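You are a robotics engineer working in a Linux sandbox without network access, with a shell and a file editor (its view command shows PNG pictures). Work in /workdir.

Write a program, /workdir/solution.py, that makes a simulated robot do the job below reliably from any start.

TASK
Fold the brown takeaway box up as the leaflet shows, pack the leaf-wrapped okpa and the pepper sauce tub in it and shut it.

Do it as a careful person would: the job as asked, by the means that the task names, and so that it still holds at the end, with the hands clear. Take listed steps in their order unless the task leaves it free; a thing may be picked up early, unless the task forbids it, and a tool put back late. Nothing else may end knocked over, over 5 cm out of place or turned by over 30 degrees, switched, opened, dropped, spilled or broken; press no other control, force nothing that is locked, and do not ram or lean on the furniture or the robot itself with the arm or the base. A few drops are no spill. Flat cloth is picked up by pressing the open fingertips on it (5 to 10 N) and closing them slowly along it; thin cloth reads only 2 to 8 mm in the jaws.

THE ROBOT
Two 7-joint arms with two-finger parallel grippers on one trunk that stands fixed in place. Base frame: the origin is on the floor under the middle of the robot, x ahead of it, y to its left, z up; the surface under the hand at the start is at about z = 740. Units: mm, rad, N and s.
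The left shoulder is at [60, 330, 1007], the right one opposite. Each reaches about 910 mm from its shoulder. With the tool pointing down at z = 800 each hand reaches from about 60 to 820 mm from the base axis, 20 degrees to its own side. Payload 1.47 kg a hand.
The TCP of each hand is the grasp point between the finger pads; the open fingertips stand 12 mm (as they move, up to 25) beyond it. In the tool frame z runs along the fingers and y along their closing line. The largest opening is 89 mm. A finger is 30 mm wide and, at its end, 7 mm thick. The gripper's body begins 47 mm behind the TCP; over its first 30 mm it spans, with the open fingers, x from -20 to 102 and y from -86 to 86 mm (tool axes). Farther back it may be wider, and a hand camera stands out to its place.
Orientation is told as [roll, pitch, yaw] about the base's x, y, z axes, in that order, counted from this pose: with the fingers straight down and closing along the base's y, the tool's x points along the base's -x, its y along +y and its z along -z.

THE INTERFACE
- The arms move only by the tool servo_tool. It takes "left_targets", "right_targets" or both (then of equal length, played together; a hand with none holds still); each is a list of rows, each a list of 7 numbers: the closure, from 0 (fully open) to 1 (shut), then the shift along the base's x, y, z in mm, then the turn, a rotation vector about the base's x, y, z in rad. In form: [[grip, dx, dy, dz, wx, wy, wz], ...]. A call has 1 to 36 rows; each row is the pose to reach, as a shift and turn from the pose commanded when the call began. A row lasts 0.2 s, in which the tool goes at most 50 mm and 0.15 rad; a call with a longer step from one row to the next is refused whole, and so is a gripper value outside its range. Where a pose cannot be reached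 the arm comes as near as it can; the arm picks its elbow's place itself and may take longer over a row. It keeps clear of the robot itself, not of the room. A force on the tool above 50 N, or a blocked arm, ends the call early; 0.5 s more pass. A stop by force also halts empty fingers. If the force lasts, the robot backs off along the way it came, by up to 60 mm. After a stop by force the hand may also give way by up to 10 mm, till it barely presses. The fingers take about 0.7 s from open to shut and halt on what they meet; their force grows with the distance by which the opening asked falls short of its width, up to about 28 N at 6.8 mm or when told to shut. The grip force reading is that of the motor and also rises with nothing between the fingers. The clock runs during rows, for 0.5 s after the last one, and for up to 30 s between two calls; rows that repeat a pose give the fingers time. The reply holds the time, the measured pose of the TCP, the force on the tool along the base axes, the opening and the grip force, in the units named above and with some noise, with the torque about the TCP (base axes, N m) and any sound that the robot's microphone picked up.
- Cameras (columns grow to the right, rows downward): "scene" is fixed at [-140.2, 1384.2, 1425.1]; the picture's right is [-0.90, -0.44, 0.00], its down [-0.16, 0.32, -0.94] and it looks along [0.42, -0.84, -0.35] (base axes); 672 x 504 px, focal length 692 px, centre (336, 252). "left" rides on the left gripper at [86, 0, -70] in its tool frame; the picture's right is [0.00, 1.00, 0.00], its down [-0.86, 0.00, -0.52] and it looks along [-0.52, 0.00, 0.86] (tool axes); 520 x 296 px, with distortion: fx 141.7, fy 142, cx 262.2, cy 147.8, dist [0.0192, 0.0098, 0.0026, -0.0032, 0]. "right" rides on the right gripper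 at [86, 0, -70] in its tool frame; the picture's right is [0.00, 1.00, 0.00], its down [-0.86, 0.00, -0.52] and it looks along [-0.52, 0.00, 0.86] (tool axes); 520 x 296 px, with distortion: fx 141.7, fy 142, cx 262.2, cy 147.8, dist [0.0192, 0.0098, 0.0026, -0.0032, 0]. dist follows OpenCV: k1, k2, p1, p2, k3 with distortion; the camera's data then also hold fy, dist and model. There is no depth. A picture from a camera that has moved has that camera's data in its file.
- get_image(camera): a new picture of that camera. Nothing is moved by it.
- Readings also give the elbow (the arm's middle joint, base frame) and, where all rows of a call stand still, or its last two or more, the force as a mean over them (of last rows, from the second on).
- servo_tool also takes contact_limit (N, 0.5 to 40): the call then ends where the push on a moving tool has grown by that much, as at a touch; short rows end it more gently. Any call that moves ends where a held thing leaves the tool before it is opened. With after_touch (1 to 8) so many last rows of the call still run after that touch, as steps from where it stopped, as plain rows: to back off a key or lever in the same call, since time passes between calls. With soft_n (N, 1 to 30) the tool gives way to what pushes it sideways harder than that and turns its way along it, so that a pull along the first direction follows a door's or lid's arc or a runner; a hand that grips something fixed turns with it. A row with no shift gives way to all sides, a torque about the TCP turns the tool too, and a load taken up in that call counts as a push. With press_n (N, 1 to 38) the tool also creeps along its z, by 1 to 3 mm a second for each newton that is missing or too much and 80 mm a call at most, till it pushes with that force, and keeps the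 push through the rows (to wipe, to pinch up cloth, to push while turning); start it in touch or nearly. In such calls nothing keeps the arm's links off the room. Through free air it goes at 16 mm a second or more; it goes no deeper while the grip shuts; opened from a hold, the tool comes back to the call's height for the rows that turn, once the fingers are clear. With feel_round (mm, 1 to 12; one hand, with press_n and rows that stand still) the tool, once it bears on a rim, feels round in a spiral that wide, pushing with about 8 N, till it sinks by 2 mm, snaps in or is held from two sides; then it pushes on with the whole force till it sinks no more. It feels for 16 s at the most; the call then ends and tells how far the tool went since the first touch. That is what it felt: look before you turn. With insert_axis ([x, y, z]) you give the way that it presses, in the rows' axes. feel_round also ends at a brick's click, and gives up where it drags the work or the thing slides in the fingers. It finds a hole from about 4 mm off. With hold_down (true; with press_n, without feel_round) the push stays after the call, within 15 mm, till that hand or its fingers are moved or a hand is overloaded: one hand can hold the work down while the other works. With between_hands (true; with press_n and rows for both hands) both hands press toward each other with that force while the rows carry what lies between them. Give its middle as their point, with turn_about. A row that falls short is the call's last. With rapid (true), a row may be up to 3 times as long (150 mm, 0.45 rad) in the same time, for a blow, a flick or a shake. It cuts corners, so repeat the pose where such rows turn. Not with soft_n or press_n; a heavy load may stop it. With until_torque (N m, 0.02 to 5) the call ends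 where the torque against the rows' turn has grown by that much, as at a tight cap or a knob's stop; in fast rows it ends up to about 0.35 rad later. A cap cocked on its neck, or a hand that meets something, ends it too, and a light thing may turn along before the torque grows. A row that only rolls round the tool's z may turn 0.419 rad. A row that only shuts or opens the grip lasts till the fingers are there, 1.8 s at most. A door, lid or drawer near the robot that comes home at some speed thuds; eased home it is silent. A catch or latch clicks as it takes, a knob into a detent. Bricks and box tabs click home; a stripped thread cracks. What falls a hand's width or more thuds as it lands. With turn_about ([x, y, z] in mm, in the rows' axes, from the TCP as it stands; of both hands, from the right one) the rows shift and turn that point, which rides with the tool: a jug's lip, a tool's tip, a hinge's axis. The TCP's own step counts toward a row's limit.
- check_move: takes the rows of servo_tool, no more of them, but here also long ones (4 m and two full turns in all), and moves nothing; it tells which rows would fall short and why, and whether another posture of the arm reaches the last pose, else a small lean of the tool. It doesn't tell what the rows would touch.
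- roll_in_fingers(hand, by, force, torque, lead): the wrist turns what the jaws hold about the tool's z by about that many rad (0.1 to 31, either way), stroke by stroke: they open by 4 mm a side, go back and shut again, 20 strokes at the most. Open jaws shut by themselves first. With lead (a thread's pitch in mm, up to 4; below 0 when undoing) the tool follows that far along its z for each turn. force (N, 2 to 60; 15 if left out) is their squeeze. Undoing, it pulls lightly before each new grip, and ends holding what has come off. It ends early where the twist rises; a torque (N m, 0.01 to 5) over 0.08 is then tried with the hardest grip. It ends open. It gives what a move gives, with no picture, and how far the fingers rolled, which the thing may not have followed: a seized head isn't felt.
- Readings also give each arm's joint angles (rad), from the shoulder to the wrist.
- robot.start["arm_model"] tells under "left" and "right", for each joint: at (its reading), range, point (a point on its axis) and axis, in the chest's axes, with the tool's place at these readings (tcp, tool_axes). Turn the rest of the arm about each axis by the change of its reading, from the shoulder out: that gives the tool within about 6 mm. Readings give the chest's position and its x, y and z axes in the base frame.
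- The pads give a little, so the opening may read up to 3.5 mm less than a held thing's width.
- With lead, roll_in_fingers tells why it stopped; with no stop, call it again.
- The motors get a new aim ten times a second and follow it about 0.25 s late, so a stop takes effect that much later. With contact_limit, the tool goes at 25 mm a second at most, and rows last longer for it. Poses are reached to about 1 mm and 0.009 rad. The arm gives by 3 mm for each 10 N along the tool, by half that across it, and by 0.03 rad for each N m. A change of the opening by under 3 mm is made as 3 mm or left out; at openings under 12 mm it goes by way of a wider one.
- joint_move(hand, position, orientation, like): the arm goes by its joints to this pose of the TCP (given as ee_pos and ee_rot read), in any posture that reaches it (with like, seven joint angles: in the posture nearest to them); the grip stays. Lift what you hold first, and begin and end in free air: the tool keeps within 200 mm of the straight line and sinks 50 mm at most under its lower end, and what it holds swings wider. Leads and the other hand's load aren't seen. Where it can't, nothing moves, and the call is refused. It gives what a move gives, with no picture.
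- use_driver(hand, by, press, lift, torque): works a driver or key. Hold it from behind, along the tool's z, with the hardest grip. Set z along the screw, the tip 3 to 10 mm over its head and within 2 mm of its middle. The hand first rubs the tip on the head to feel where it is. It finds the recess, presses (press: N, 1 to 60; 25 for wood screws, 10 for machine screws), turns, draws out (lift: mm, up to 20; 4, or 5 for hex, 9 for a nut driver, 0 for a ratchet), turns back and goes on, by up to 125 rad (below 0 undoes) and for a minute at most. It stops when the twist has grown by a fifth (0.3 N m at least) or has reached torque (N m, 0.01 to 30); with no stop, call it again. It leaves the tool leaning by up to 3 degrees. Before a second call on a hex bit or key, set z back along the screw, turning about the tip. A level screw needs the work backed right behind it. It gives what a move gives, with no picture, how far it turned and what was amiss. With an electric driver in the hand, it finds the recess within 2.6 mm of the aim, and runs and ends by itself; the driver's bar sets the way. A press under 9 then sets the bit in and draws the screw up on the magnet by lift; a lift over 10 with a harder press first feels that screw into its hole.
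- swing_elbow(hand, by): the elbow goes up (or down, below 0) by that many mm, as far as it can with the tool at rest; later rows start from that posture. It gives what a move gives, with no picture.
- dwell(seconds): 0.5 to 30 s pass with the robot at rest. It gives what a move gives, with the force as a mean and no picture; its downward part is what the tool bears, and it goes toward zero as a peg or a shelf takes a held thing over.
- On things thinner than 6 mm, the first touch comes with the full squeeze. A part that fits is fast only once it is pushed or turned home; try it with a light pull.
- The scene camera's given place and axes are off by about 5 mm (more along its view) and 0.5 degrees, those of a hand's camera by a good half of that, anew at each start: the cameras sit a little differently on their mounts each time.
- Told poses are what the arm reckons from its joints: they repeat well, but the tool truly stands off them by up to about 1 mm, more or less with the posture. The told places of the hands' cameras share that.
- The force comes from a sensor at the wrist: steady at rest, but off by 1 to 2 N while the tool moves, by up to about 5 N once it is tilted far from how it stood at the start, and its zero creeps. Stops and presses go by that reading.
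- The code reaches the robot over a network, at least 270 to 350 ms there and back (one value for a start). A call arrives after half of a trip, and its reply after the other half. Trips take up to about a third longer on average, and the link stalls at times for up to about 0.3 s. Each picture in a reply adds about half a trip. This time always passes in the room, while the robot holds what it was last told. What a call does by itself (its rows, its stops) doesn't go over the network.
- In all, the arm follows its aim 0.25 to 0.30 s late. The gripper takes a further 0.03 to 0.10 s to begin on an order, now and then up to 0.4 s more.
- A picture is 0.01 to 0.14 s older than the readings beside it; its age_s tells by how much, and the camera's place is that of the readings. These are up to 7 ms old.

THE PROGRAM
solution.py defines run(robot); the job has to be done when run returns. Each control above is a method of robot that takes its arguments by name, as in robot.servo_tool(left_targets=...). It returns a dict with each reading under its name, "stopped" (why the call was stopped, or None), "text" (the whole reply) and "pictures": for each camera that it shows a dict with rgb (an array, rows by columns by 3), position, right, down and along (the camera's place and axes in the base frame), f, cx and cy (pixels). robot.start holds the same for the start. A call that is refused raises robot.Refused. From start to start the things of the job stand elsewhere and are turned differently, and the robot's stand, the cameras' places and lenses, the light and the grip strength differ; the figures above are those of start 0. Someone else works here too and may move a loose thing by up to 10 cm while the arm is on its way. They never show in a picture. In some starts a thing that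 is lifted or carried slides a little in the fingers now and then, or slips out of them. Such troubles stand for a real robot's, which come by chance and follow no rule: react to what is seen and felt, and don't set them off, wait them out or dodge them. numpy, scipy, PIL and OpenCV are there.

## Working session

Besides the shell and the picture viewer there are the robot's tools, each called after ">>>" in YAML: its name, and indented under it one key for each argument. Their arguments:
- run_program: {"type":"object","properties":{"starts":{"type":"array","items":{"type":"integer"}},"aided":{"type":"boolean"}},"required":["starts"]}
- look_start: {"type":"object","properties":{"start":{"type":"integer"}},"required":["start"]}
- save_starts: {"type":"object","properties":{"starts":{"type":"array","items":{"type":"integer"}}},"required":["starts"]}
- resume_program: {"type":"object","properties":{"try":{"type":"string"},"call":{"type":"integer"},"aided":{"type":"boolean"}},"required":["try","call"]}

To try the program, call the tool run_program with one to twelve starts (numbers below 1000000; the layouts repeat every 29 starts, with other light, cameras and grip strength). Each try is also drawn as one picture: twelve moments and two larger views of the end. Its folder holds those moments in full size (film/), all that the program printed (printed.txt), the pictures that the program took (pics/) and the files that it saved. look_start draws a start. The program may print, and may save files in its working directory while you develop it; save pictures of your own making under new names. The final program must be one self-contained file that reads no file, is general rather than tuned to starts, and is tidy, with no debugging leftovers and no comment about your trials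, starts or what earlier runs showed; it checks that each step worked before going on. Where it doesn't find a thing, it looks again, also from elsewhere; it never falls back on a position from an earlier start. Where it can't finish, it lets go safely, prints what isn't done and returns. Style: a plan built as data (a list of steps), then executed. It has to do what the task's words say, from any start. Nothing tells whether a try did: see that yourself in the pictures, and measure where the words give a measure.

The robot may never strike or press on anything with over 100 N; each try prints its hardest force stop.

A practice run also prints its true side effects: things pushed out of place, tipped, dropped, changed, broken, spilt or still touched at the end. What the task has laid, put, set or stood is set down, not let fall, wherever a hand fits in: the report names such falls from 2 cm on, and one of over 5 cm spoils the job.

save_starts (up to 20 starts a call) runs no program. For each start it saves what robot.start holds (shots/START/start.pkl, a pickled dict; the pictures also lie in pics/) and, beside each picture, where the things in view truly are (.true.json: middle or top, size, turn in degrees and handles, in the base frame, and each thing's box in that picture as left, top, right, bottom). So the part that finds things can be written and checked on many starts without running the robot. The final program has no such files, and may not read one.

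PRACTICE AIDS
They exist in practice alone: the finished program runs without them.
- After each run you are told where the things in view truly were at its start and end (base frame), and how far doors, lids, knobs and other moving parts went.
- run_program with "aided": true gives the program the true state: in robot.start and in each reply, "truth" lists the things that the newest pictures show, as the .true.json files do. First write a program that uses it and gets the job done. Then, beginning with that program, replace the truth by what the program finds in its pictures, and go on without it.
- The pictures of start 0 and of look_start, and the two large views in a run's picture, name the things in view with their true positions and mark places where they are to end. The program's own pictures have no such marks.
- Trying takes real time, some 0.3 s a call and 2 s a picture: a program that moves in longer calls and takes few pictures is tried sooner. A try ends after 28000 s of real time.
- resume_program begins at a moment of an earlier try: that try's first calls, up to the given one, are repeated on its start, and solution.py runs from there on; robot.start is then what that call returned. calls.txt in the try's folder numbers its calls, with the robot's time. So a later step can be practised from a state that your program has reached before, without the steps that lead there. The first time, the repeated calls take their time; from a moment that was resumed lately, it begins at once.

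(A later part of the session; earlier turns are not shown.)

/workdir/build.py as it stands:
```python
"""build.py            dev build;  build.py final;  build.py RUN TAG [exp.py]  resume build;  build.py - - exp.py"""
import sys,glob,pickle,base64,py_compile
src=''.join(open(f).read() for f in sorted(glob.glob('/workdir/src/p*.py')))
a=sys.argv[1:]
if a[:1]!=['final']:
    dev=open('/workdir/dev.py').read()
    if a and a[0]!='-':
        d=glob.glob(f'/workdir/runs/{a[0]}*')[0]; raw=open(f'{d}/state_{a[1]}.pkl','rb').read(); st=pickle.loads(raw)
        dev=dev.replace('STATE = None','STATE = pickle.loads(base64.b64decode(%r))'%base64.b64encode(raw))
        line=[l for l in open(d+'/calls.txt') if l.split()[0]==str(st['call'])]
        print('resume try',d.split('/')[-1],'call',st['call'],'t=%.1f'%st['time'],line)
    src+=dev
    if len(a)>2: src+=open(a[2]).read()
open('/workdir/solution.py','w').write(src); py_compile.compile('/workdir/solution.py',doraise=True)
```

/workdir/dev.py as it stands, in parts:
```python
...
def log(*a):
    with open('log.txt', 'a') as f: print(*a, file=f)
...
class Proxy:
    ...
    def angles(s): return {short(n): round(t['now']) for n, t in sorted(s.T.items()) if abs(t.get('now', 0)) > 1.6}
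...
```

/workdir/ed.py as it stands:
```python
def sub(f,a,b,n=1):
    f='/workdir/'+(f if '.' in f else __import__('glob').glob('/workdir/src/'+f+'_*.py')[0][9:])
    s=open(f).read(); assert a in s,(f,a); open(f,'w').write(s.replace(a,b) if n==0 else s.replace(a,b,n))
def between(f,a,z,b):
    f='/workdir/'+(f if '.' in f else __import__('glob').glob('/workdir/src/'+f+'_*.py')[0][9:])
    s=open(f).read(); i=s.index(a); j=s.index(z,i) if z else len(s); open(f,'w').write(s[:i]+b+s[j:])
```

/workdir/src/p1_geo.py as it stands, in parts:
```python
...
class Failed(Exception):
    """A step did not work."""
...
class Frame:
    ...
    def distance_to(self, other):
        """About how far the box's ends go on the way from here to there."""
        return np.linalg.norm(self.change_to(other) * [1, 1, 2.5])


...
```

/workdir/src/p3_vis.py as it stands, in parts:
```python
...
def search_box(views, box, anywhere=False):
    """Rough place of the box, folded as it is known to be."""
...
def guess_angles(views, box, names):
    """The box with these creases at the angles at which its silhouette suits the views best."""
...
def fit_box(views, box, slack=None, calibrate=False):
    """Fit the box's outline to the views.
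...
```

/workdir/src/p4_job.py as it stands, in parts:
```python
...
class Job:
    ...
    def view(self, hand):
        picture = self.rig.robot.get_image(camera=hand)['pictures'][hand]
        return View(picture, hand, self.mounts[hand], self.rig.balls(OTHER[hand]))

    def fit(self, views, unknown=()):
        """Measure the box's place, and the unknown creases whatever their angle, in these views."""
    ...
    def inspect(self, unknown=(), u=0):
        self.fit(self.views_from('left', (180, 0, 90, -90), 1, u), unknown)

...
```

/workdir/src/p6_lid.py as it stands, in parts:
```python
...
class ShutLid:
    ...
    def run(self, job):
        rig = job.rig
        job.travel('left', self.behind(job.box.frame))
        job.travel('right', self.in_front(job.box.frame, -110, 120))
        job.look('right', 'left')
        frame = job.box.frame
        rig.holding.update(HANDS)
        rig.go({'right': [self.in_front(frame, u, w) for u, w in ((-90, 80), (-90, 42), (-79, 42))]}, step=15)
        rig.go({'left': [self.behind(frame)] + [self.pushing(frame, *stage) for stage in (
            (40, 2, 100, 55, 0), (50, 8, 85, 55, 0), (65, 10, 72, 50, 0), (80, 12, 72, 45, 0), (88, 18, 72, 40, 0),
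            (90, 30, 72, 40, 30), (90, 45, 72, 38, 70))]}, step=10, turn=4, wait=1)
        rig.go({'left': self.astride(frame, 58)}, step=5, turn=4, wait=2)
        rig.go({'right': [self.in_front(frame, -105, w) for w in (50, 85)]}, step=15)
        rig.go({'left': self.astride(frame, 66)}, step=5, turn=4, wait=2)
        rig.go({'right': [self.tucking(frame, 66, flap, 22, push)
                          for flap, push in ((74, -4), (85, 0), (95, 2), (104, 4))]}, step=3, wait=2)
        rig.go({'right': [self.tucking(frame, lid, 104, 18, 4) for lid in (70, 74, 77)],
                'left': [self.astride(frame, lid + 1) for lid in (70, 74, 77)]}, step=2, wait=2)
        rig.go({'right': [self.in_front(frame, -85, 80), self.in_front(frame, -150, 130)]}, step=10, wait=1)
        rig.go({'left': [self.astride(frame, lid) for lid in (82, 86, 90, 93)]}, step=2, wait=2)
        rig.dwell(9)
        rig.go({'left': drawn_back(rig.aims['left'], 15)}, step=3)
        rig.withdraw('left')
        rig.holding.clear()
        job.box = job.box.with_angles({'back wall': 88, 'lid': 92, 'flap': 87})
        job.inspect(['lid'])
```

```bash
cd /workdir && python3 - <<'E'
from ed import *
between('p4','    def fit(self, views','    def outlook','''    def fit(self, views, unknown=(), least=0.75):
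        """Measure the box's place, and the unknown creases whatever their angle, in these views.

        At least this share of its outline has to be found where the fit puts it.
        """
        box, best = self.box, None
        for attempt in range(3):
            if attempt:
                box = search_box(views, box if attempt == 1 else self.box, anywhere=attempt > 1)
            box = guess_angles(views, box, unknown)
            slack = {name: 8 if name in unknown else 2 for name, angle in box.angles.items() if angle}
            box, shares, doubt = fit_box(views, box, slack)
            if np.mean(shares) > least and doubt['place'] < 1.5:
                best, least = box, np.mean(shares)
            if best and least > 0.75:
                break
        if best is None:
            raise Failed('the box is not where it should be')
        self.box = best

    def look(self, *hands):
        """Measure the box's place from where the hands are, though they may see little of it."""
        expected = self.box.frame
        self.fit([self.view(hand) for hand in hands], least=0.5)
        if expected.distance_to(self.box.frame) > 30:
            raise Failed('the box has moved')

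''')
E
python3 build.py 052 10
```

```text
resume try 052_start20 call 347 t=847.9 ['347 848.4 s get_image\n']
```

>>> resume_program:
  try: "052_start20"
  call: 347
  aided: true

```text
start 20: the program ran to its end; ended at 958 s after 40 calls; force stops 0; side effects: none; picture: runs/054_start20/film.png
truly, at the start (base frame, mm): brown takeaway box middle [411.0, 222.0, 741.0], turned -59.0 degrees; leaf-wrapped okpa middle [367.0, -87.0, 765.0], turned -25.0 degrees; brown takeaway box inside top [412.0, 223.0, 743.0], turned -59.0 degrees; pepper sauce tub middle [326.0, -164.0, 764.0], turned -28.0 degrees; serving board middle [347.0, -124.0, 744.0], turned -28.0 degrees; brown takeaway box right front ear middle [383.0, 69.0, 741.0], turned to -0.0 degrees (shut 90.0, open 0.0); box leaflet middle [703.0, -167.0, 873.0], turned -86.0 degrees; brown takeaway box right side middle [471.0, 122.0, 741.0], turned to 0.0 degrees (shut 90.0, open 0.0); brown takeaway box front wall middle [323.0, 170.0, 741.0], turned to -0.0 degrees (shut 90.0, open 0.0); brown takeaway box back wall middle [498.0, 275.0, 741.0], turned to -0.0 degrees (shut 90.0, open 0.0); brown takeaway box left side middle [350.0, 322.0, 741.0], turned to 0.0 degrees (shut 90.0, open 0.0); brown takeaway box wall top middle [299.0, 155.0, 741.0], turned to -0.0 degrees (shut 90.0, open 0.0); brown takeaway box left front ear middle [263.0, 269.0, 741.0], turned to -0.0 degrees (shut 90.0, open 0.0); brown takeaway box left back ear middle [437.0, 374.0, 741.0], turned to 0.0 degrees (shut 90.0, open 0.0); brown takeaway box inner wall middle [275.0, 140.0, 741.0], turned to -0.0 degrees (shut 90.0, open 0.0); brown takeaway box right back ear middle [557.0, 175.0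, 741.0], turned to 0.0 degrees (shut 90.0, open 0.0)
truly, at the end (base frame, mm): brown takeaway box inside top [438.0, 108.0, 743.0], turned -6.0 degrees; brown takeaway box lid middle [439.0, 114.0, 789.0], turned to 94.5 degrees (shut 90.0, open 0.0); brown takeaway box wall top middle [430.0, 34.0, 792.0], turned to 83.6 degrees (shut 90.0, open 0.0); brown takeaway box inner wall middle [431.0, 37.0, 768.0], turned to 95.5 degrees (shut 90.0, open 0.0); brown takeaway box lid flap middle [431.0, 42.0, 766.0], turned to 85.3 degrees (shut 90.0, open 0.0); brown takeaway box front wall middle [430.0, 30.0, 767.0], turned to 89.5 degrees (shut 90.0, open 0.0); brown takeaway box right lid wing middle [523.0, 102.0, 770.0], turned to 95.3 degrees (shut 90.0, open 0.0); brown takeaway box left lid wing middle [354.0, 120.0, 770.0], turned to 97.0 degrees (shut 90.0, open 0.0); brown takeaway box back wall middle [446.0, 184.0, 767.0], turned to 87.6 degrees (shut 90.0, open 0.0); brown takeaway box right side middle [529.0, 97.0, 767.0], turned to 89.6 degrees (shut 90.0, open 0.0); brown takeaway box left side middle [347.0, 116.0, 767.0], turned to 89.6 degrees (shut 90.0, open 0.0); serving board middle [347.0, -124.0, 744.0], turned -28.0 degrees; box leaflet middle [703.0, -167.0, 873.0], turned -86.0 degrees
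truly, parts that move: brown takeaway box right front ear turns from 90 (shut) to 0 (open) degrees: -0 at the start, -0 to 89.6 on the way, 89.6 at the end; brown takeaway box right side turns from 90 (shut) to 0 (open) degrees: 0 at the start, 0 to 89.6 on the way, 89.6 at the end; brown takeaway box front wall turns from 90 (shut) to 0 (open) degrees: -0 at the start, -0 to 89.5 on the way, 89.5 at the end; brown takeaway box back wall turns from 90 (shut) to 0 (open) degrees: -0 at the start, -0 to 90.5 on the way, 87.6 at the end; brown takeaway box left side turns from 90 (shut) to 0 (open) degrees: 0 at the start, 0 to 89.6 on the way, 89.6 at the end; brown takeaway box wall top turns from 90 (shut) to 0 (open) degrees: -0 at the start, -0 to 83.7 on the way, 83.6 at the end; brown takeaway box left front ear turns from 90 (shut) to 0 (open) degrees: -0 at the start, -0 to -0 on the way, -0 at the end; brown takeaway box left back ear turns from 90 (shut) to 0 (open) degrees: 0 at the start, 0 to 90.1 on the way, 89.4 at the end
t=958 {'BW': 88, 'FW': 90, 'IW': 96, 'LBE': 89, 'LFE': 90, 'LLW': 97, 'LS': 90, 'L': 94, 'LF': 85, 'RBE': 89, 'RFE': 90, 'RLW': 95, 'RS': 90, 'WT': 84}
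```

```bash
cd /workdir && ./L | cut -c1-150
```

```text
/workdir/runs/054_start20/
== step 10 pack the sauce tub call 347 t=848 {'BW': 38, 'FW': 90, 'IW': 95, 'LBE': 86, 'LFE': 90, 'LLW': 97, 'LS': 89, 'LF': 75, 'RBE': 87, 'RFE': 90,
   chose [437. 106.  84.] Pack{'hand': 'right', 'yaw': 180} room 15 0.0s
348 J r:-239,61,189.7 g89 BW=38 FW=90 IW=95 LBE=86 LF=75 LFE=90 LLW=97 LS=89 RBE=87 RFE=90 RLW=96 RS=89 WT=84 box=438,107,84,t0 j[ 1.  -0.4 -0.4  2.5 
   food sauce tub [ 324.6 -164.     0. ] ([326.0, -164.0, 764.0], -28.0, 0)
350 J r:-281,84,130.5 g89 j[ 0.2 -0.5  0.4  2.7  0.2  0.9 -1.1]
351 s r:-281,85,125.0 g72 OK=31,-2,19,y-90,t1 TUB=-281,83,24,y-112,t0
   food sauce tub [ 325.4 -163.6    0. ] ([326.0, -164.0, 764.0], -28.0, 0)
353 J r:-281,83,61.7 g72 j[ 1.1 -0.3 -0.6  2.8 -0.3  0.6 -0.7]
   food sauce tub [ 324.3 -164.1    0. ] ([326.0, -164.0, 764.0], -28.0, 0)
355 s r:-281,85,62.4 g72
356 s r:-282,85,8.9 g72 F-0,1,3 ROOM-8 j[ 1.2 -0.1 -0.6  2.8 -0.1  0.4 -0.8] stopped in row 20 (right hand): the force on the tool changed by as much 
357 s r:-282,85,14.6 g52 ROOM-3 TUB=-281,85,25,y-112,t0
358 s r:-31,0,78.5 g52 TUB=-30,0,89,y-112,t0
   fit r err -0.8,0.9,0.2 share [0.69] doubt 0.7 
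   fit r err -0.8,0.9,0.2 share [0.69] doubt 0.7 
   fit r err -0.8,0.9,0.2 share [0.69] doubt 0.7 
360 s r:-30,1,78.3 g52
361 s r:-30,1,8.3 g52 TUB=-29,0,19,y-112,t0 j[ 1.2  0.6 -0.4  1.9  0.3  0.7 -0.9] stopped in row 26 (right hand): the force on the tool changed by as 
362 s r:-30,1,7.8 g61
363 s r:-31,1,129.8 g61
364 J r:15,1,161.6 g61 j[ 0.4  0.5  0.6  1.6 -0.3  1.2  2.7]
365 s r:13,1,170.1 g89
   fit r err -0.9,0.8,0.2 share [0.98] doubt 0.6 
   food sauce tub [434.1  79.2   0. ] ([434.0, 78.0, 758.0], -28.0, 0)
== step 11 shut the lid call 366 t=897 {'BW': 38, 'FW': 90, 'IW': 95, 'LBE': 86, 'LFE': 90, 'LLW': 97, 'LS': 89, 'LF': 75, 'RBE': 87, 'RFE': 90, 'RLW'
   chose [437. 106.  84.] ShutLid{} room 15 0.0s
367 J l:273,1,99.8 g0 j[-1.4  0.6  0.9  2.   0.3  1.3 -0.7]
368 J r:-129,0,123.4 g89 j[-0.9  0.3  1.6  2.4  0.1  0.4  2.2]
369 s r:-125,0,113.9 g50
   fit rl err 0.5,-0.7,-0.3 share [0.77 0.91] doubt 0.6 
372 s r:-92,-0,35.2 g50
373 s l:57,-1,84.4 g70 F1,-1,2 BW=90 L=42 LBE=90 RBE=90
374 s l:49,-1,66.1 g81 F1,-1,2 L=56
375 s r:-117,0,78.9 g50
376 s l:46,-1,61.4 g78 F1,-0,2 L=64
377 s r:-69,0,81.6 g50 F-2,-0,0 L=66 LF=111
378 s l:44,-1,55.6 g77 F2,1,5 r:-74,0,58.9 g50 F-2,0,-2 BW=86 L=80 LF=105
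379 s r:-164,-0,123.8 g50 BW=88 LF=94
380 s l:42,-1,45.7 g74 F-1,-0,2 L=94 LF=85
381 D l:43,-1,45.5 g74 F-0,-0,2 r:-164,0,123.7 g50
382 s l:45,-1,59.7 g74
383 s l:51,-0,130.2 g74
384 J l:-15,-1,164.4 g74 j[-1.   0.4  1.7  2.2 -0.5  1.1  2.4]
385 s l:-15,-1,169.6 g89
   fit l err 1.1,-1.0,0.0 share [0.92] doubt 0.5  L 81/94
387 s r:-182,0,170.2 g50
== end call 387 t=958 {'BW': 88, 'FW': 90, 'IW': 96, 'LBE': 89, 'LFE': 90, 'LLW': 97, 'LS': 90, 'L': 94, 'LF': 85, 'RBE': 89, 'RFE': 90, 'RLW': 95, 'R
```

View /workdir/runs/054_start20/film.png

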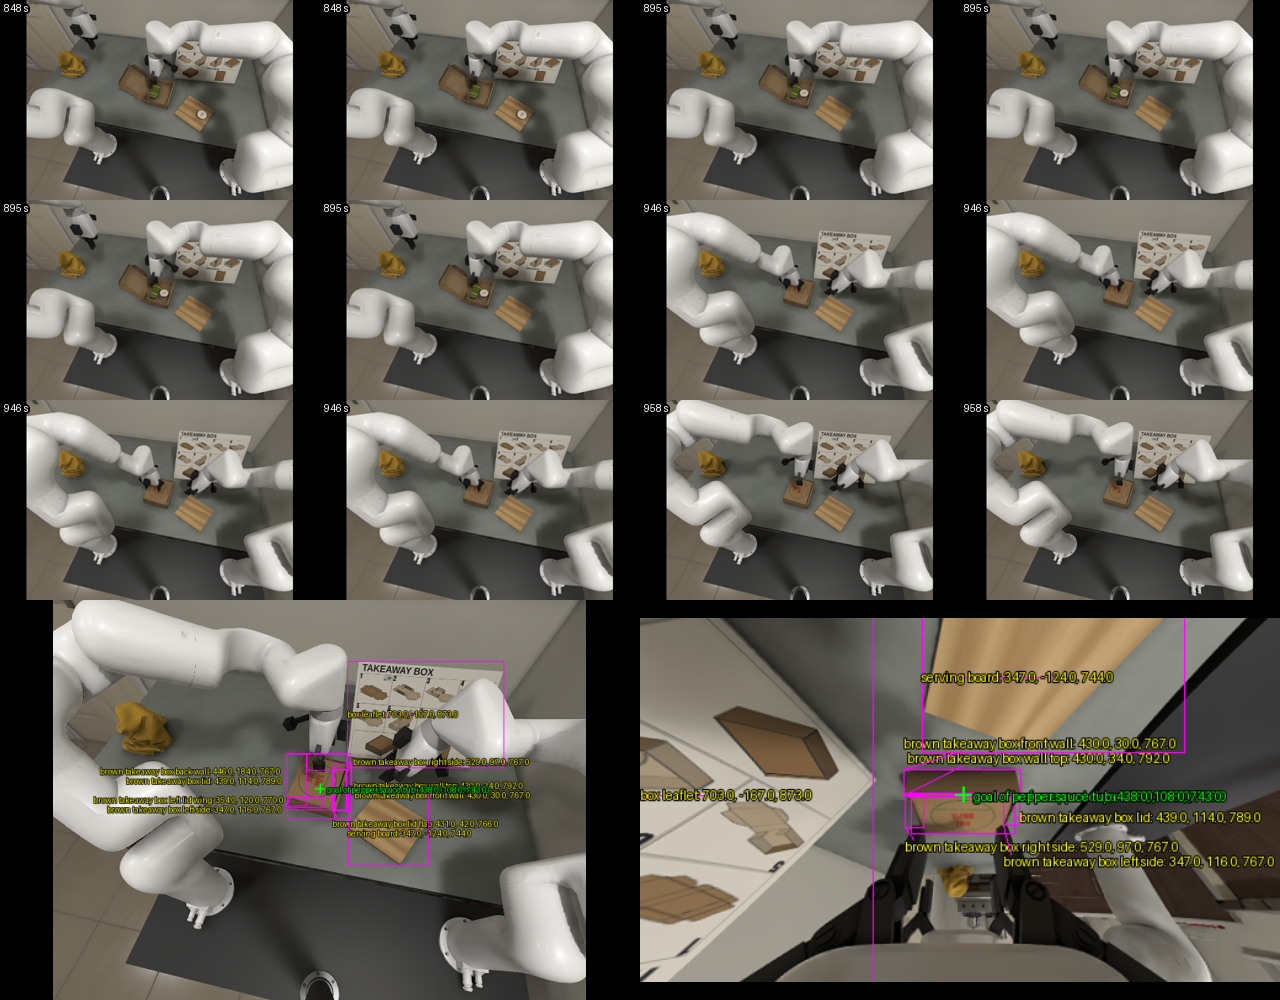

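```bash
cd /workdir && python3 - <<'E'
from ed import *
sub('p6',"job.inspect(['lid'])","job.inspect(['lid'], 130)")
E
cat > S <<'E'
#!/bin/bash
# summary of the newest N runs
for d in $(ls -d /workdir/runs/*/ | tail -${1:-1}); do echo "## $d"; grep -E '^==|FAILED|REFUSED|File|Error' $d/log.txt | sed -E 's/ \{.*//' | awk '/^== step/{printf "%s[%s] ",$3,$(NF-1);next}{print}' | cut -c1-260; tail -1 $d/log.txt | sed -E "s/.*\{//; s/'//g; s/: /=/g; s/,//g"; done
E
chmod +x S; python3 build.py
```

```text
(no output)
```

>>> run_program:
  starts: [0,1,6]
  aided: true

```text
start 0: the program ran to its end; ended at 507 s after 235 calls; force stops 0; side effects: none; picture: runs/055_start0/film.png
truly, at the start (base frame, mm): brown takeaway box middle [492.0, 151.0, 741.0], turned -81.0 degrees; leaf-wrapped okpa middle [509.0, -132.0, 765.0], turned -100.0 degrees; brown takeaway box inside top [494.0, 151.0, 743.0], turned -81.0 degrees; pepper sauce tub middle [424.0, -113.0, 764.0], turned -103.0 degrees; brown takeaway box left front ear middle [373.0, 249.0, 741.0], turned to -0.0 degrees (shut 90.0, open 0.0); brown takeaway box front wall middle [392.0, 135.0, 741.0], turned to -0.0 degrees (shut 90.0, open 0.0); brown takeaway box left side middle [474.0, 266.0, 741.0], turned to 0.0 degrees (shut 90.0, open 0.0); brown takeaway box wall top middle [364.0, 130.0, 741.0], turned to -0.0 degrees (shut 90.0, open 0.0); brown takeaway box inner wall middle [336.0, 126.0, 741.0], turned to -0.0 degrees (shut 90.0, open 0.0); brown takeaway box left back ear middle [574.0, 282.0, 741.0], turned to 0.0 degrees (shut 90.0, open 0.0); brown takeaway box back wall middle [593.0, 167.0, 741.0], turned to -0.0 degrees (shut 90.0, open 0.0); brown takeaway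 box right front ear middle [410.0, 19.0, 741.0], turned to -0.0 degrees (shut 90.0, open 0.0); serving board middle [468.0, -123.0, 744.0], turned -103.0 degrees; brown takeaway box right side middle [511.0, 36.0, 741.0], turned to 0.0 degrees (shut 90.0, open 0.0); brown takeaway box right back ear middle [611.0, 52.0, 741.0], turned to 0.0 degrees (shut 90.0, open 0.0); brown takeaway box left lid wing middle [674.0, 288.0, 741.0], turned to 0.0 degrees (shut 90.0, open 0.0)
truly, at the end (base frame, mm): brown takeaway box middle [427.0, 230.0, 741.0], turned -88.0 degrees; leaf-wrapped okpa middle [509.0, -132.0, 765.0], turned -100.0 degrees; brown takeaway box inside top [429.0, 230.0, 743.0], turned -88.0 degrees; pepper sauce tub middle [424.0, -113.0, 764.0], turned -103.0 degrees; brown takeaway box right front ear middle [356.0, 163.0, 768.0], turned to 88.4 degrees (shut 90.0, open 0.0); brown takeaway box right side middle [431.0, 137.0, 767.0], turned to 86.2 degrees (shut 90.0, open 0.0); brown takeaway box left side middle [424.0, 323.0, 767.0], turned to 85.6 degrees (shut 90.0, open 0.0); brown takeaway box right back ear middle [504.0, 167.0, 768.0], turned to 87.7 degrees (shut 90.0, open 0.0); brown takeaway box front wall middle [326.0, 226.0, 742.0], turned to 0.0 degrees (shut 90.0, open 0.0); brown takeaway box left front ear middle [322.0, 324.0, 766.0], turned to -9.8 degrees (shut 90.0, open 0.0); brown takeaway box back wall middle [529.0, 234.0, 742.0], turned to 0.0 degrees (shut 90.0, open 0.0); brown takeaway box wall top middle [297.0, 225.0, 742.0], turned to -0.0 degrees (shut 90.0, open 0.0); brown takeaway box left back ear middle [525.0, 332.0, 766.0], turned to -9.8 degrees (shut 90.0, open 0.0); brown takeaway box inner wall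 middle [270.0, 224.0, 742.0], turned to -0.0 degrees (shut 90.0, open 0.0); brown takeaway box lid middle [626.0, 237.0, 742.0], turned to -0.0 degrees (shut 90.0, open 0.0); brown takeaway box right lid wing middle [633.0, 131.0, 742.0], turned to 0.0 degrees (shut 90.0, open 0.0)
truly, parts that move: brown takeaway box left front ear turns from 90 (shut) to 0 (open) degrees: -0 at the start, -23.7 to -0 on the way, -9.8 at the end; brown takeaway box front wall turns from 90 (shut) to 0 (open) degrees: -0 at the start, -0 to 0.2 on the way, 0 at the end; brown takeaway box left side turns from 90 (shut) to 0 (open) degrees: 0 at the start, 0 to 144.7 on the way, 85.6 at the end; brown takeaway box wall top turns from 90 (shut) to 0 (open) degrees: -0 at the start, -0 to -0 on the way, -0 at the end; brown takeaway box inner wall turns from 90 (shut) to 0 (open) degrees: -0 at the start, -0 to -0 on the way, -0 at the end; brown takeaway box left back ear turns from 90 (shut) to 0 (open) degrees: 0 at the start, -23.6 to 0.1 on the way, -9.8 at the end; brown takeaway box back wall turns from 90 (shut) to 0 (open) degrees: -0 at the start, -0.5 to 0.1 on the way, 0 at the end; brown takeaway box right front ear turns from 90 (shut) to 0 (open) degrees: -0 at the start, -23 to 149.8 on the way, 88.4 at the end
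While trying to raise the sides: the box is not where it should be
Not done: turn the right ears in; turn the left ears in; raise the front wall and lock it; raise the back wall; fold the left wing; fold the flap; fold the right wing; set the tray down; pack the okpa; pack the sauce tub; shut the lid
t=507 {'LBE': -10, 'LFE': -10, 'LS': 86, 'RBE': 88, 'RFE': 88, 'RS': 86}

start 1: the program ran to its end; ended at 648 s after 273 calls; force stops 0; side effects: none; picture: runs/055_start1/film.png
truly, at the start (base frame, mm): brown takeaway box middle [605.0, 177.0, 741.0], turned 31.0 degrees; leaf-wrapped okpa middle [551.0, -208.0, 765.0], turned -132.0 degrees; brown takeaway box inside top [604.0, 178.0, 743.0], turned 31.0 degrees; pepper sauce tub middle [490.0, -146.0, 764.0], turned -135.0 degrees; serving board middle [522.0, -178.0, 744.0], turned -135.0 degrees; brown takeaway box left back ear middle [452.0, 202.0, 741.0], turned to 0.0 degrees (shut 90.0, open 0.0); brown takeaway box left lid wing middle [409.0, 293.0, 741.0], turned to 0.0 degrees (shut 90.0, open 0.0); brown takeaway box left front ear middle [559.0, 28.0, 741.0], turned to -0.0 degrees (shut 90.0, open 0.0); brown takeaway box left side middle [505.0, 116.0, 741.0], turned to 0.0 degrees (shut 90.0, open 0.0); brown takeaway box back wall middle [551.0, 263.0, 741.0], turned to -0.0 degrees (shut 90.0, open 0.0); brown takeaway box lid middle [501.0, 346.0, 741.0], turned to 0.0 degrees (shut 90.0, open 0.0); brown takeaway box lid flap middle [453.0, 424.0, 741.0], turned to 0.0 degrees (shut 90.0, open 0.0); box leaflet middle [821.0, -198.0, 873.0], turned -106.0 degrees; brown takeaway box inner wall middle [687.0, 42.0, 741.0], turned to -0.0 degrees (shut 90.0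, open 0.0); brown takeaway box wall top middle [673.0, 66.0, 741.0], turned to -0.0 degrees (shut 90.0, open 0.0); brown takeaway box right lid wing middle [590.0, 404.0, 741.0], turned to 0.0 degrees (shut 90.0, open 0.0)
truly, at the end (base frame, mm): brown takeaway box middle [433.0, 214.0, 742.0], turned -93.0 degrees; leaf-wrapped okpa middle [551.0, -208.0, 765.0], turned -132.0 degrees; brown takeaway box inside top [435.0, 214.0, 743.0], turned -93.0 degrees; pepper sauce tub middle [490.0, -146.0, 764.0], turned -135.0 degrees; brown takeaway box right front ear middle [357.0, 153.0, 769.0], turned to 89.4 degrees (shut 90.0, open 0.0); brown takeaway box right side middle [429.0, 121.0, 767.0], turned to 84.9 degrees (shut 90.0, open 0.0); brown takeaway box left side middle [438.0, 309.0, 767.0], turned to 83.3 degrees (shut 90.0, open 0.0); brown takeaway box right back ear middle [505.0, 145.0, 769.0], turned to 87.2 degrees (shut 90.0, open 0.0); brown takeaway box front wall middle [332.0, 219.0, 741.0], turned to -0.0 degrees (shut 90.0, open 0.0); brown takeaway box left front ear middle [335.0, 314.0, 766.0], turned to -0.3 degrees (shut 90.0, open 0.0); brown takeaway box back wall middle [535.0, 210.0, 742.0], turned to 0.0 degrees (shut 90.0, open 0.0); brown takeaway box wall top middle [303.0, 220.0, 741.0], turned to -0.0 degrees (shut 90.0, open 0.0); brown takeaway box left back ear middle [539.0, 304.0, 766.0], turned to -0.3 degrees (shut 90.0, open 0.0); brown takeaway box inner wall middle [276.0, 222.0, 741.0], turned to -0.0 degrees (shut 90.0, open 0.0); brown takeaway box lid middle [632.0, 205.0, 742.0], turned to -0.0 degrees (shut 90.0, open 0.0); brown takeaway box right lid wing middle [630.0, 99.0, 742.0], turned to 0.1 degrees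 (shut 90.0, open 0.0)
truly, parts that move: brown takeaway box left back ear turns from 90 (shut) to 0 (open) degrees: 0 at the start, -12.9 to 0.1 on the way, -0.3 at the end; brown takeaway box left lid wing turns from 90 (shut) to 0 (open) degrees: 0 at the start, 0 to 0.1 on the way, 0.1 at the end; brown takeaway box left front ear turns from 90 (shut) to 0 (open) degrees: -0 at the start, -12.9 to -0 on the way, -0.3 at the end; brown takeaway box left side turns from 90 (shut) to 0 (open) degrees: 0 at the start, 0 to 140.8 on the way, 83.3 at the end; brown takeaway box back wall turns from 90 (shut) to 0 (open) degrees: -0 at the start, -0.1 to 0.1 on the way, 0 at the end; brown takeaway box lid turns from 90 (shut) to 0 (open) degrees: 0 at the start, -0.1 to 0.1 on the way, -0 at the end; brown takeaway box lid flap turns from 90 (shut) to 0 (open) degrees: 0 at the start, 0 to 0 on the way, 0 at the end; brown takeaway box inner wall turns from 90 (shut) to 0 (open) degrees: -0 at the start, -0 to -0 on the way, -0 at the end
While trying to raise the sides: the box is not where it should be
Not done: turn the right ears in; turn the left ears in; raise the front wall and lock it; raise the back wall; fold the left wing; fold the flap; fold the right wing; set the tray down; pack the okpa; pack the sauce tub; shut the lid
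t=648 {'LS': 83, 'RBE': 87, 'RFE': 89, 'RS': 85}

start 6: the program ran to its end; ended at 1317 s after 535 calls; force stops 0; side effects: none; picture: runs/055_start6/film.png
truly, at the start (base frame, mm): brown takeaway box middle [364.0, 241.0, 741.0], turned -99.0 degrees; leaf-wrapped okpa middle [407.0, -24.0, 765.0], turned -60.0 degrees; brown takeaway box inside top [366.0, 241.0, 743.0], turned -99.0 degrees; pepper sauce tub middle [330.0, -64.0, 764.0], turned -63.0 degrees; box leaflet middle [716.0, -114.0, 873.0], turned -93.0 degrees; brown takeaway box right lid wing middle [547.0, 106.0, 741.0], turned to 0.0 degrees (shut 90.0, open 0.0); serving board middle [370.0, -43.0, 744.0], turned -63.0 degrees; brown takeaway box right back ear middle [447.0, 111.0, 741.0], turned to 0.0 degrees (shut 90.0, open 0.0); brown takeaway box left side middle [382.0, 356.0, 741.0], turned to 0.0 degrees (shut 90.0, open 0.0); brown takeaway box left back ear middle [482.0, 341.0, 741.0], turned to 0.0 degrees (shut 90.0, open 0.0); brown takeaway box right side middle [347.0, 126.0, 741.0], turned to 0.0 degrees (shut 90.0, open 0.0); brown takeaway box lid middle [560.0, 211.0, 741.0], turned to 0.0 degrees (shut 90.0, open 0.0); brown takeaway box back wall middle [465.0, 226.0, 741.0], turned to -0.0 degrees (shut 90.0, open 0.0); brown takeaway box lid flap middle [651.0, 197.0, 741.0], turned to 0.0 degrees (shut 90.0, open 0.0); brown takeaway box left front ear middle [281.0, 372.0, 741.0], turned to -0.0 degrees (shut 90.0, open 0.0); brown takeaway box left lid wing middle [579.0, 315.0, 741.0], turned to 0.0 degrees (shut 90.0, open 0.0)
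truly, at the end (base frame, mm): brown takeaway box middle [434.0, 124.0, 747.0], turned -13.0 degrees; leaf-wrapped okpa middle [389.0, -1.0, 765.0], turned -62.0 degrees; brown takeaway box inside top [435.0, 126.0, 748.0], turned -13.0 degrees; pepper sauce tub middle [330.0, -64.0, 764.0], turned -63.0 degrees; brown takeaway box wall top middle [419.0, 56.0, 802.0], turned to 86.2 degrees (shut 90.0, open 0.0); brown takeaway box inner wall middle [419.0, 58.0, 777.0], turned to 93.0 degrees (shut 90.0, open 0.0); brown takeaway box front wall middle [418.0, 51.0, 777.0], turned to 89.4 degrees (shut 90.0, open 0.0); brown takeaway box right side middle [524.0, 105.0, 772.0], turned to 89.0 degrees (shut 90.0, open 0.0); brown takeaway box left side middle [345.0, 146.0, 772.0], turned to 89.9 degrees (shut 90.0, open 0.0); brown takeaway box right back ear middle [514.0, 184.0, 767.0], turned to 86.4 degrees (shut 90.0, open 0.0); brown takeaway box left back ear middle [389.0, 213.0, 767.0], turned to 86.9 degrees (shut 90.0, open 0.0); brown takeaway box back wall middle [456.0, 219.0, 755.0], turned to 37.4 degrees (shut 90.0, open 0.0); brown takeaway box lid middle [474.0, 298.0, 808.0], turned to -0.7 degrees (shut 90.0, open 0.0); brown takeaway box right lid wing middle [556.0, 272.0, 826.0], turned to 94.5 degrees (shut 90.0, open 0.0); brown takeaway box left lid wing middle [390.0, 310.0, 826.0], turned to 96.5 degrees (shut 90.0, open 0.0); serving board middle [370.0, -43.0, 744.0], turned -63.0 degrees
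truly, parts that move: brown takeaway box right lid wing turns from 90 (shut) to 0 (open) degrees: 0 at the start, 0 to 158.6 on the way, 94.5 at the end; brown takeaway box right back ear turns from 90 (shut) to 0 (open) degrees: 0 at the start, -19.6 to 150.2 on the way, 86.4 at the end; brown takeaway box left side turns from 90 (shut) to 0 (open) degrees: 0 at the start, 0 to 144.9 on the way, 89.9 at the end; brown takeaway box left back ear turns from 90 (shut) to 0 (open) degrees: 0 at the start, -24.3 to 149 on the way, 86.9 at the end; brown takeaway box right side turns from 90 (shut) to 0 (open) degrees: 0 at the start, 0 to 143.2 on the way, 89 at the end; brown takeaway box lid turns from 90 (shut) to 0 (open) degrees: 0 at the start, -0.7 to 0.4 on the way, -0.7 at the end; brown takeaway box back wall turns from 90 (shut) to 0 (open) degrees: -0 at the start, -0.8 to 89.6 on the way, 37.4 at the end; brown takeaway box lid flap turns from 90 (shut) to 0 (open) degrees: 0 at the start, 0 to 124.3 on the way, 72.8 at the end
While trying to raise the sides: stopped (right hand): the arm was blocked (forearm on something outside); the commanded pose is now the measured one
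While trying to set the tray down: the box is not where it should be
While trying to pack the okpa: the box is not where it should be
While trying to pack the okpa: the box is not where it should be
While trying to pack the okpa: the box is not where it should be
While trying to pack the okpa: the box is not where it should be
While trying to pack the okpa: the box is not where it should be
While trying to pack the okpa: the box is not where it should be
Not done: pack the okpa; pack the sauce tub; shut the lid
t=1316 {'BW': 37, 'FW': 89, 'IW': 93, 'LBE': 87, 'LFE': 90, 'LLW': 96, 'LS': 90, 'LF': 73, 'RBE': 86, 'RFE': 90, 'RLW': 94, 'RS': 89, 'WT': 86}
```

```bash
cd /workdir; ./S 3; grep -E "fit|chose|==|FAIL" runs/055_start0/log.txt | cut -c1-150 | head -70
```

```text
## /workdir/runs/055_start0/
0[22] 0[52]    FAILED the box is not where it should be
1[95] 1[125] 1[147] 1[169] 1[191] 1[213] == end call 235 t=507
LBE=-10 LFE=-10 LS=86 RBE=88 RFE=88 RS=86}
## /workdir/runs/055_start1/
0[22] 0[57]    FAILED the box is not where it should be
   FAILED the box is not where it should be
1[112] 1[143] 1[169] 1[195] 1[221] 1[247] == end call 273 t=648
LS=83 RBE=87 RFE=89 RS=85}
## /workdir/runs/055_start6/
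   FAILED stopped (right hand): the arm was blocked (forearm on something outside); the commanded pose is now the measured one
0[23] 0[52] 1[94] 2[133] 3[175] 4[224] 5[246] 6[285] 7[324] 8[354]    FAILED the box is not where it should be
   FAILED the box is not where it should be
9[376]    FAILED the box is not where it should be
   FAILED the box is not where it should be
9[406]    FAILED the box is not where it should be
9[427]    FAILED the box is not where it should be
9[452]    FAILED the box is not where it should be
   FAILED the box is not where it should be
9[489]    FAILED the box is not where it should be
9[510]    FAILED the box is not where it should be
== end call 535 t=1316
BW=37 FW=89 IW=93 LBE=87 LFE=90 LLW=96 LS=90 LF=73 RBE=86 RFE=90 RLW=94 RS=89 WT=86}
   fit rrll err 0.8,-4.9,-0.4 share [0.58 0.21 0.87 0.54] doubt 0.6 
   fit rrr err 1.1,-0.4,0.4 share [1.   0.95 0.97] doubt 0.3  mount [ 0.7  0.2 -4.5  0.1 -0.3  0. ]
   fit lll err -0.2,-0.5,0.3 share [1.   0.97 0.99] doubt 0.3  mount [-1.3 -2.1  3.6  0.1 -0.5 -0.1]
== step 0 raise the sides call 22 t=42 {}
   chose [492. 150.   9.] FoldFlap{'hand': 'left', 'yaw': 180, 'name': 'left side'} room 15 0.0s
   fit lr err 0.5,-0.5,0.3 share [0.99 0.98] doubt 0.4 
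   fit l err -1.0,-0.5,0.4 share [0.98] doubt 0.7 
   fit l err 0.0,0.1,-0.2 share [1.] doubt 0.4  LS 87/86
== step 0 raise the sides call 52 t=114 {'LBE': -10, 'LFE': -10, 'LS': 86}
   chose [430. 215.   0.] FoldFlap{'hand': 'right', 'yaw': 180, 'name': 'right side'} room 15 0.0s
   chose via [461. 181.   5.] Pinch{'hand': 'left', 'side': 'left', 'yaw': 180} room 15 0.0s
   fit l err -0.2,0.1,-0.3 share [0.98] doubt 0.4 
   fit l err -0.1,0.1,0.1 share [0.96] doubt 0.4 
   fit rl err -0.2,0.1,0.3 share [0.92 0.99] doubt 0.3 
   fit r err 0.6,0.2,0.4 share [0.98] doubt 0.4 
   fit l err -0.2,-0.4,0.3 share [0.98] doubt 1.6  RS 87/86
   fit l err -0.0,-0.5,0.3 share [0.99] doubt 1.5  RS 87/86
   fit l err -0.3,-0.5,0.3 share [0.99] doubt 1.6  RS 87/86
   FAILED the box is not where it should be
   fit l err -0.9,-0.4,0.3 share [1.] doubt 1.5  LS 87/86 RS 87/86
   fit l err -0.7,-0.3,0.4 share [1.] doubt 1.5  LS 87/86 RS 87/86
== step 1 turn the right ears in call 95 t=212 {'LBE': -10, 'LFE': -10, 'LS': 86, 'RBE': -10, 'RFE': -10, 'RS': 86}
   chose [430. 217.   0.] FoldEars{'hand': 'right'} room 15 0.0s
   fit l err 0.1,2.1,0.3 share [0.95] doubt 0.7 
   fit r err 0.5,0.9,0.5 share [0.99] doubt 0.9 
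   fit r err 0.2,0.2,0.6 share [0.98] doubt 0.4 
   fit l err 0.4,0.4,0.0 share [1.] doubt 0.7  RFE 90/89 RBE 120/88
== step 1 turn the right ears in call 125 t=294 {'LBE': -10, 'LFE': -10, 'LS': 86, 'RBE': 88, 'RFE': 89, 'RS': 86}
   chose [429. 220.   1.] FoldEars{'hand': 'right'} room 15 0.0s
   fit l err 0.2,1.0,-0.2 share [0.99] doubt 0.5 
   fit r err 0.6,0.4,-0.2 share [0.99] doubt 0.8 
   fit r err 1.0,-0.6,-0.0 share [0.96] doubt 0.5 
   fit l err -0.3,-0.2,-0.0 share [1.] doubt 0.6 
== step 1 turn the right ears in call 147 t=336 {'LBE': -10, 'LFE': -10, 'LS': 86, 'RBE': 88, 'RFE': 88, 'RS': 86}
   chose [429. 220.   1.] FoldEars{'hand': 'right'} room 15 0.0s
   fit l err 0.0,1.1,-0.3 share [0.98] doubt 0.5 
   fit r err 0.1,0.4,-0.3 share [0.99] doubt 0.8 
   fit r err 0.7,-0.1,0.8 share [0.99] doubt 0.5 
   fit l err -0.3,-0.5,-0.1 share [1.] doubt 0.7 
== step 1 turn the right ears in call 169 t=380 {'LBE': -10, 'LFE': -10, 'LS': 86, 'RBE': 88, 'RFE': 88, 'RS': 86}
   chose [428. 222.   1.] FoldEars{'hand': 'right'} room 15 0.0s
   fit l err 0.3,1.8,-0.3 share [0.91] doubt 0.5 
   fit r err 0.3,-0.1,-0.1 share [0.99] doubt 0.9 
   fit r err 0.6,0.7,0.0 share [1.] doubt 0.5 
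   fit l err -0.4,-0.4,0.2 share [1.] doubt 0.8 
== step 1 turn the right ears in call 191 t=422 {'LBE': -10, 'LFE': -10, 'LS': 86, 'RBE': 88, 'RFE': 88, 'RS': 86}
   chose [428. 226.   1.] FoldEars{'hand': 'right'} room 15 0.0s
   fit l err -0.3,1.3,0.0 share [0.97] doubt 0.5 
   fit r err 0.6,0.3,0.4 share [0.99] doubt 0.8 
   fit r err 1.1,0.2,0.6 share [1.] doubt 0.5 
   fit l err 0.0,-0.1,-0.4 share [0.98] doubt 0.8 
== step 1 turn the right ears in call 213 t=464 {'LBE': -10, 'LFE': -10, 'LS': 86, 'RBE': 88, 'RFE': 88, 'RS': 86}
   chose [428. 227.   2.] FoldEars{'hand': 'right'} room 15 0.0s
   fit l err 0.1,1.4,-0.7 share [0.98] doubt 0.6 
   fit r err 0.7,0.8,-0.3 share [0.99] doubt 0.8 
   fit r err 0.6,0.3,-0.2 share [0.98] doubt 0.5 
   fit l err 0.4,-0.5,0.3 share [1.] doubt 0.6 
== end call 235 t=507 {'LBE': -10, 'LFE': -10, 'LS': 86, 'RBE': 88, 'RFE': 88, 'RS': 86}
```

```bash
cd /workdir && head -12 runs/055_start6/log.txt | cut -c1-230; echo ...; awk '/== step 8/{f=1} f{print; if(++n>75)exit}' runs/055_start6/log.txt | cut -c1-130
```

```text
1 J r:79,-384,280.0 g89 box=364,241,-9,t0 j[ 0.9 -0.4 -0.3  2.2 -0.1  1.3 -2.5] the right forearm leant on something, up to 20 N stopped (right hand): the arm was blocked (forearm on something outside); the commanded pose is now t
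   FAILED stopped (right hand): the arm was blocked (forearm on something outside); the commanded pose is now the measured one
2 J r:59,-353,279.5 g89 j[ 1.  -0.4 -0.4  2.2 -0.1  1.3 -2.4] the right forearm leant on something, up to 5 N
4 J r:91,-297,280.2 g89 j[-1.2  0.4  2.   2.  -0.3  1.3 -0.6]
6 J l:16,55,280.3 g89 j[-2.   0.7  2.4  2.3 -0.5  1.5 -2.5]
8 J l:17,236,279.8 g89 j[-2.3  0.6  2.2  2.1 -0.5  1.4 -2.5]
   fit rrll err -4.6,-2.5,0.0 share [0.84 0.15 0.98 0.94] doubt 0.4 
10 J r:30,-2,130.4 g89 j[ 0.7  0.8  0.5  1.2 -0.4  1.2 -1.8]
12 J r:16,-17,130.0 g89 j[ 0.7  0.7  0.5  1.4 -0.3  1.2 -0.2]
14 J r:1,-3,129.9 g89 j[ 0.8  0.7  0.5  1.3 -0.3  1.2  1.4]
   fit rrr err -0.4,0.1,0.2 share [1.   0.96 0.98] doubt 0.3  mount [ 2.4  1.1  1.6  0.1 -0.3 -0. ]
16 J r:149,-393,302.0 g89 j[ 1.  -0.2 -0.6  2.  -0.1  1.4 -1.1]
...
== step 8 set the tray down call 354 t=864 {'BW': 38, 'FW': 89, 'IW': 93, 'LBE': 87, 'LFE': 90, 'LLW': 96, 'LS': 89, 'LF': 73, 'RB
   chose [439. 103.  84.] TipTray{'hand': 'left', 'side': 'left', 'yaw': 0} room 15 0.0s
355 J l:103,97,159.3 g88 j[-2.2  0.8  2.3  2.8 -0.1  0.8 -1.4]
356 s l:98,95,148.2 g44
   fit l err 0.6,-0.2,0.4 share [0.82] doubt 0.7 
358 s l:50,92,50.0 g44
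359 s l:50,92,50.3 g3
360 s l:26,93,26.3 g3 F3,1,6 LS=90 box=439,101,84,t4 OK=-132,18,25,y-143,t1
361 s l:28,92,24.1 g24
362 s l:20,94,130.0 g24
363 J l:87,-0,157.1 g24 j[-1.4  0.5  1.9  2.3 -0.5  1.1  2.2]
364 s l:88,-1,169.9 g89
   fit l err -0.9,-0.8,-0.4 share [0.74] doubt 0.7  B 5/5 BW 37/37
   fit l err -1.1,-0.7,-0.4 share [0.75] doubt 0.6  B 5/5 BW 38/37
   fit l err 0.1,-1.3,-0.1 share [0.66] doubt 0.8  BW 33/37
   FAILED the box is not where it should be
366 J l:-12,0,170.2 g89 j[-1.   0.4  1.7  2.2 -0.5  1.1  2.4]
   fit l err -0.4,-1.3,-0.2 share [0.65] doubt 1.5  B 5/5
   fit l err 0.1,-1.2,-0.2 share [0.67] doubt 1.0  B 5/5
   fit l err -4.5,-1.0,-0.4 share [0.66] doubt 1.5  B 5/5
   FAILED the box is not where it should be
368 J r:-281,62,267.8 g0 j[ 0.2 -0.5  0.2  2.3  0.1  1.3 -2.8]
369 s r:-281,62,279.8 g89
371 J r:-227,26,279.4 g89 j[ 1.  -0.3 -0.4  2.1 -0.1  1.3 -0.9]
373 J l:130,77,279.7 g89 j[-1.9  0.8  2.4  2.3 -0.5  1.5 -2.3]
375 J l:311,63,280.3 g89 j[-2.3  0.7  2.3  2.2 -0.5  1.4 -2.4]
   fit rrll err -0.7,-0.2,-0.5 share [0.86 0.68 0.79 1.  ] doubt 0.5  B 6/5
== step 9 pack the okpa call 376 t=918 {'BW': 37, 'FW': 89, 'IW': 93, 'LBE': 87, 'LFE': 90, 'LLW': 96, 'LS': 90, 'LF': 73, 'RBE': 
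   chose [439. 101.  85.] Pack{'hand': 'right', 'yaw': 90} room 15 0.0s
377 J r:-152,58,189.0 g89 j[-1.1  0.4  2.   2.2 -0.4  1.1 -0.5]
   food okpa [407.4 -29.7 122.3] ([408.0, -28.0, 765.0], -59.0, 1)
379 J r:-133,20,130.4 g89 j[-0.6  0.3  1.3  2.2 -0.3  0.9  2. ]
380 s r:-134,20,125.6 g72
   food okpa [406.9 -26.8 121.1] ([408.0, -28.0, 765.0], -59.0, 1)
382 J r:-131,21,61.7 g72 j[-0.3  0.4  1.   2.2 -0.5  0.7  2.1]
   food okpa [407.4 -26.8 120.7] ([408.0, -28.0, 765.0], -59.0, 1)
384 s r:-130,20,61.9 g72
385 s r:-130,19,9.1 g72 F-1,0,2 ROOM-8 j[-0.1  0.5  0.8  2.2 -0.6  0.7  2.2] stopped in row 20 (right hand): the force on the tool
386 s r:-131,21,13.6 g50 ROOM-3
387 s r:29,-0,77.6 g50 F0,0,-2 OK=29,-1,88,y-90,t1
   fit r err 1.0,0.3,-0.1 share [0.35] doubt 2.5 
   fit r err -66.0,0.1,0.1 share [0.14] doubt 65.8 
   fit r err -77.4,-1.0,-0.7 share [0.05] doubt 10.3 
   FAILED the box is not where it should be
389 s r:-131,21,77.6 g50 OK=-131,19,88,y-144,t1
390 s r:-131,21,13.4 g50 ROOM-3 OK=-132,19,24,y-144,t1 j[-0.2  0.5  0.9  2.2 -0.6  0.7  2.2] stopped in row 24 (right hand): the f
391 s r:-131,21,13.2 g60 ROOM-3
392 s r:-131,21,129.7 g60
393 s r:-131,20,175.4 g60
394 J r:-269,-35,293.4 g60 j[ 1.  -0.2 -0.6  2.  -0.1  1.3 -1.1]
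395 s r:-269,-35,289.6 g0
396 J l:-16,0,170.3 g89 j[-1.   0.4  1.6  2.2 -0.5  1.1  2.4]
   fit l err 0.4,-1.2,-0.2 share [0.7] doubt 1.0 
   fit l err 0.5,-1.2,-0.2 share [0.7] doubt 0.9 
   fit l err 0.2,-1.2,-0.2 share [0.7] doubt 1.0 
   FAILED the box is not where it should be
398 J r:-270,5,267.4 g0 j[ 0.9 -0.3 -0.4  2.2 -0.1  1.3 -2.6]
399 s r:-271,5,279.9 g89
401 J r:-217,-30,280.1 g89 j[-1.3  0.4  2.   2.  -0.3  1.3 -0.8]
403 J l:140,21,279.8 g89 j[-1.7  0.6  2.2  2.2 -0.5  1.4 -2.4]
405 J l:322,7,279.7 g89 j[-2.1  0.6  2.1  2.1 -0.5  1.4 -2.4]
   fit rrll err -0.4,-0.3,-0.4 share [0.76 0.69 0.89 0.99] doubt 0.5 
== step 9 pack the okpa call 406 t=996 {'BW': 37, 'FW': 89, 'IW': 93, 'LBE': 87, 'LFE': 90, 'LLW': 96, 'LS': 90, 'LF': 73, 'RBE': 
   chose [439. 101.  85.] Pack{'hand': 'right', 'yaw': 90} room 15 0.0s
407 J r:-151,57,190.0 g89 j[-1.2  0.3  2.   2.2 -0.3  1.1 -0.6]
   food okpa [407.7 -30.2 122.5] ([408.0, -29.0, 765.0], -59.0, 1)
409 J r:-134,19,131.3 g89 j[-0.6  0.3  1.3  2.2 -0.4  0.9  2. ]
410 s r:-134,20,124.2 g72
   food okpa [407.3 -27.3 120.8] ([408.0, -29.0, 765.0], -59.0, 1)
412 J r:-131,20,62.1 g72 j[-0.3  0.4  1.   2.2 -0.5  0.8  2.1]
   food okpa [407.6 -27.1 119.9] ([408.0, -29.0, 765.0], -59.0, 1)
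414 s r:-131,20,62.3 g72
415 s r:-131,20,9.2 g72 ROOM-7 j[-0.1  0.5  0.8  2.2 -0.6  0.6  2.2] stopped in row 20 (right hand): the force on the tool changed
416 s r:-132,20,13.9 g50 ROOM-3
417 s r:29,-0,78.0 g50 F-1,0,-2 OK=29,-1,88,y-90,t0
   fit r err 1.4,0.2,-0.1 share [0.33] doubt 1.8 
```

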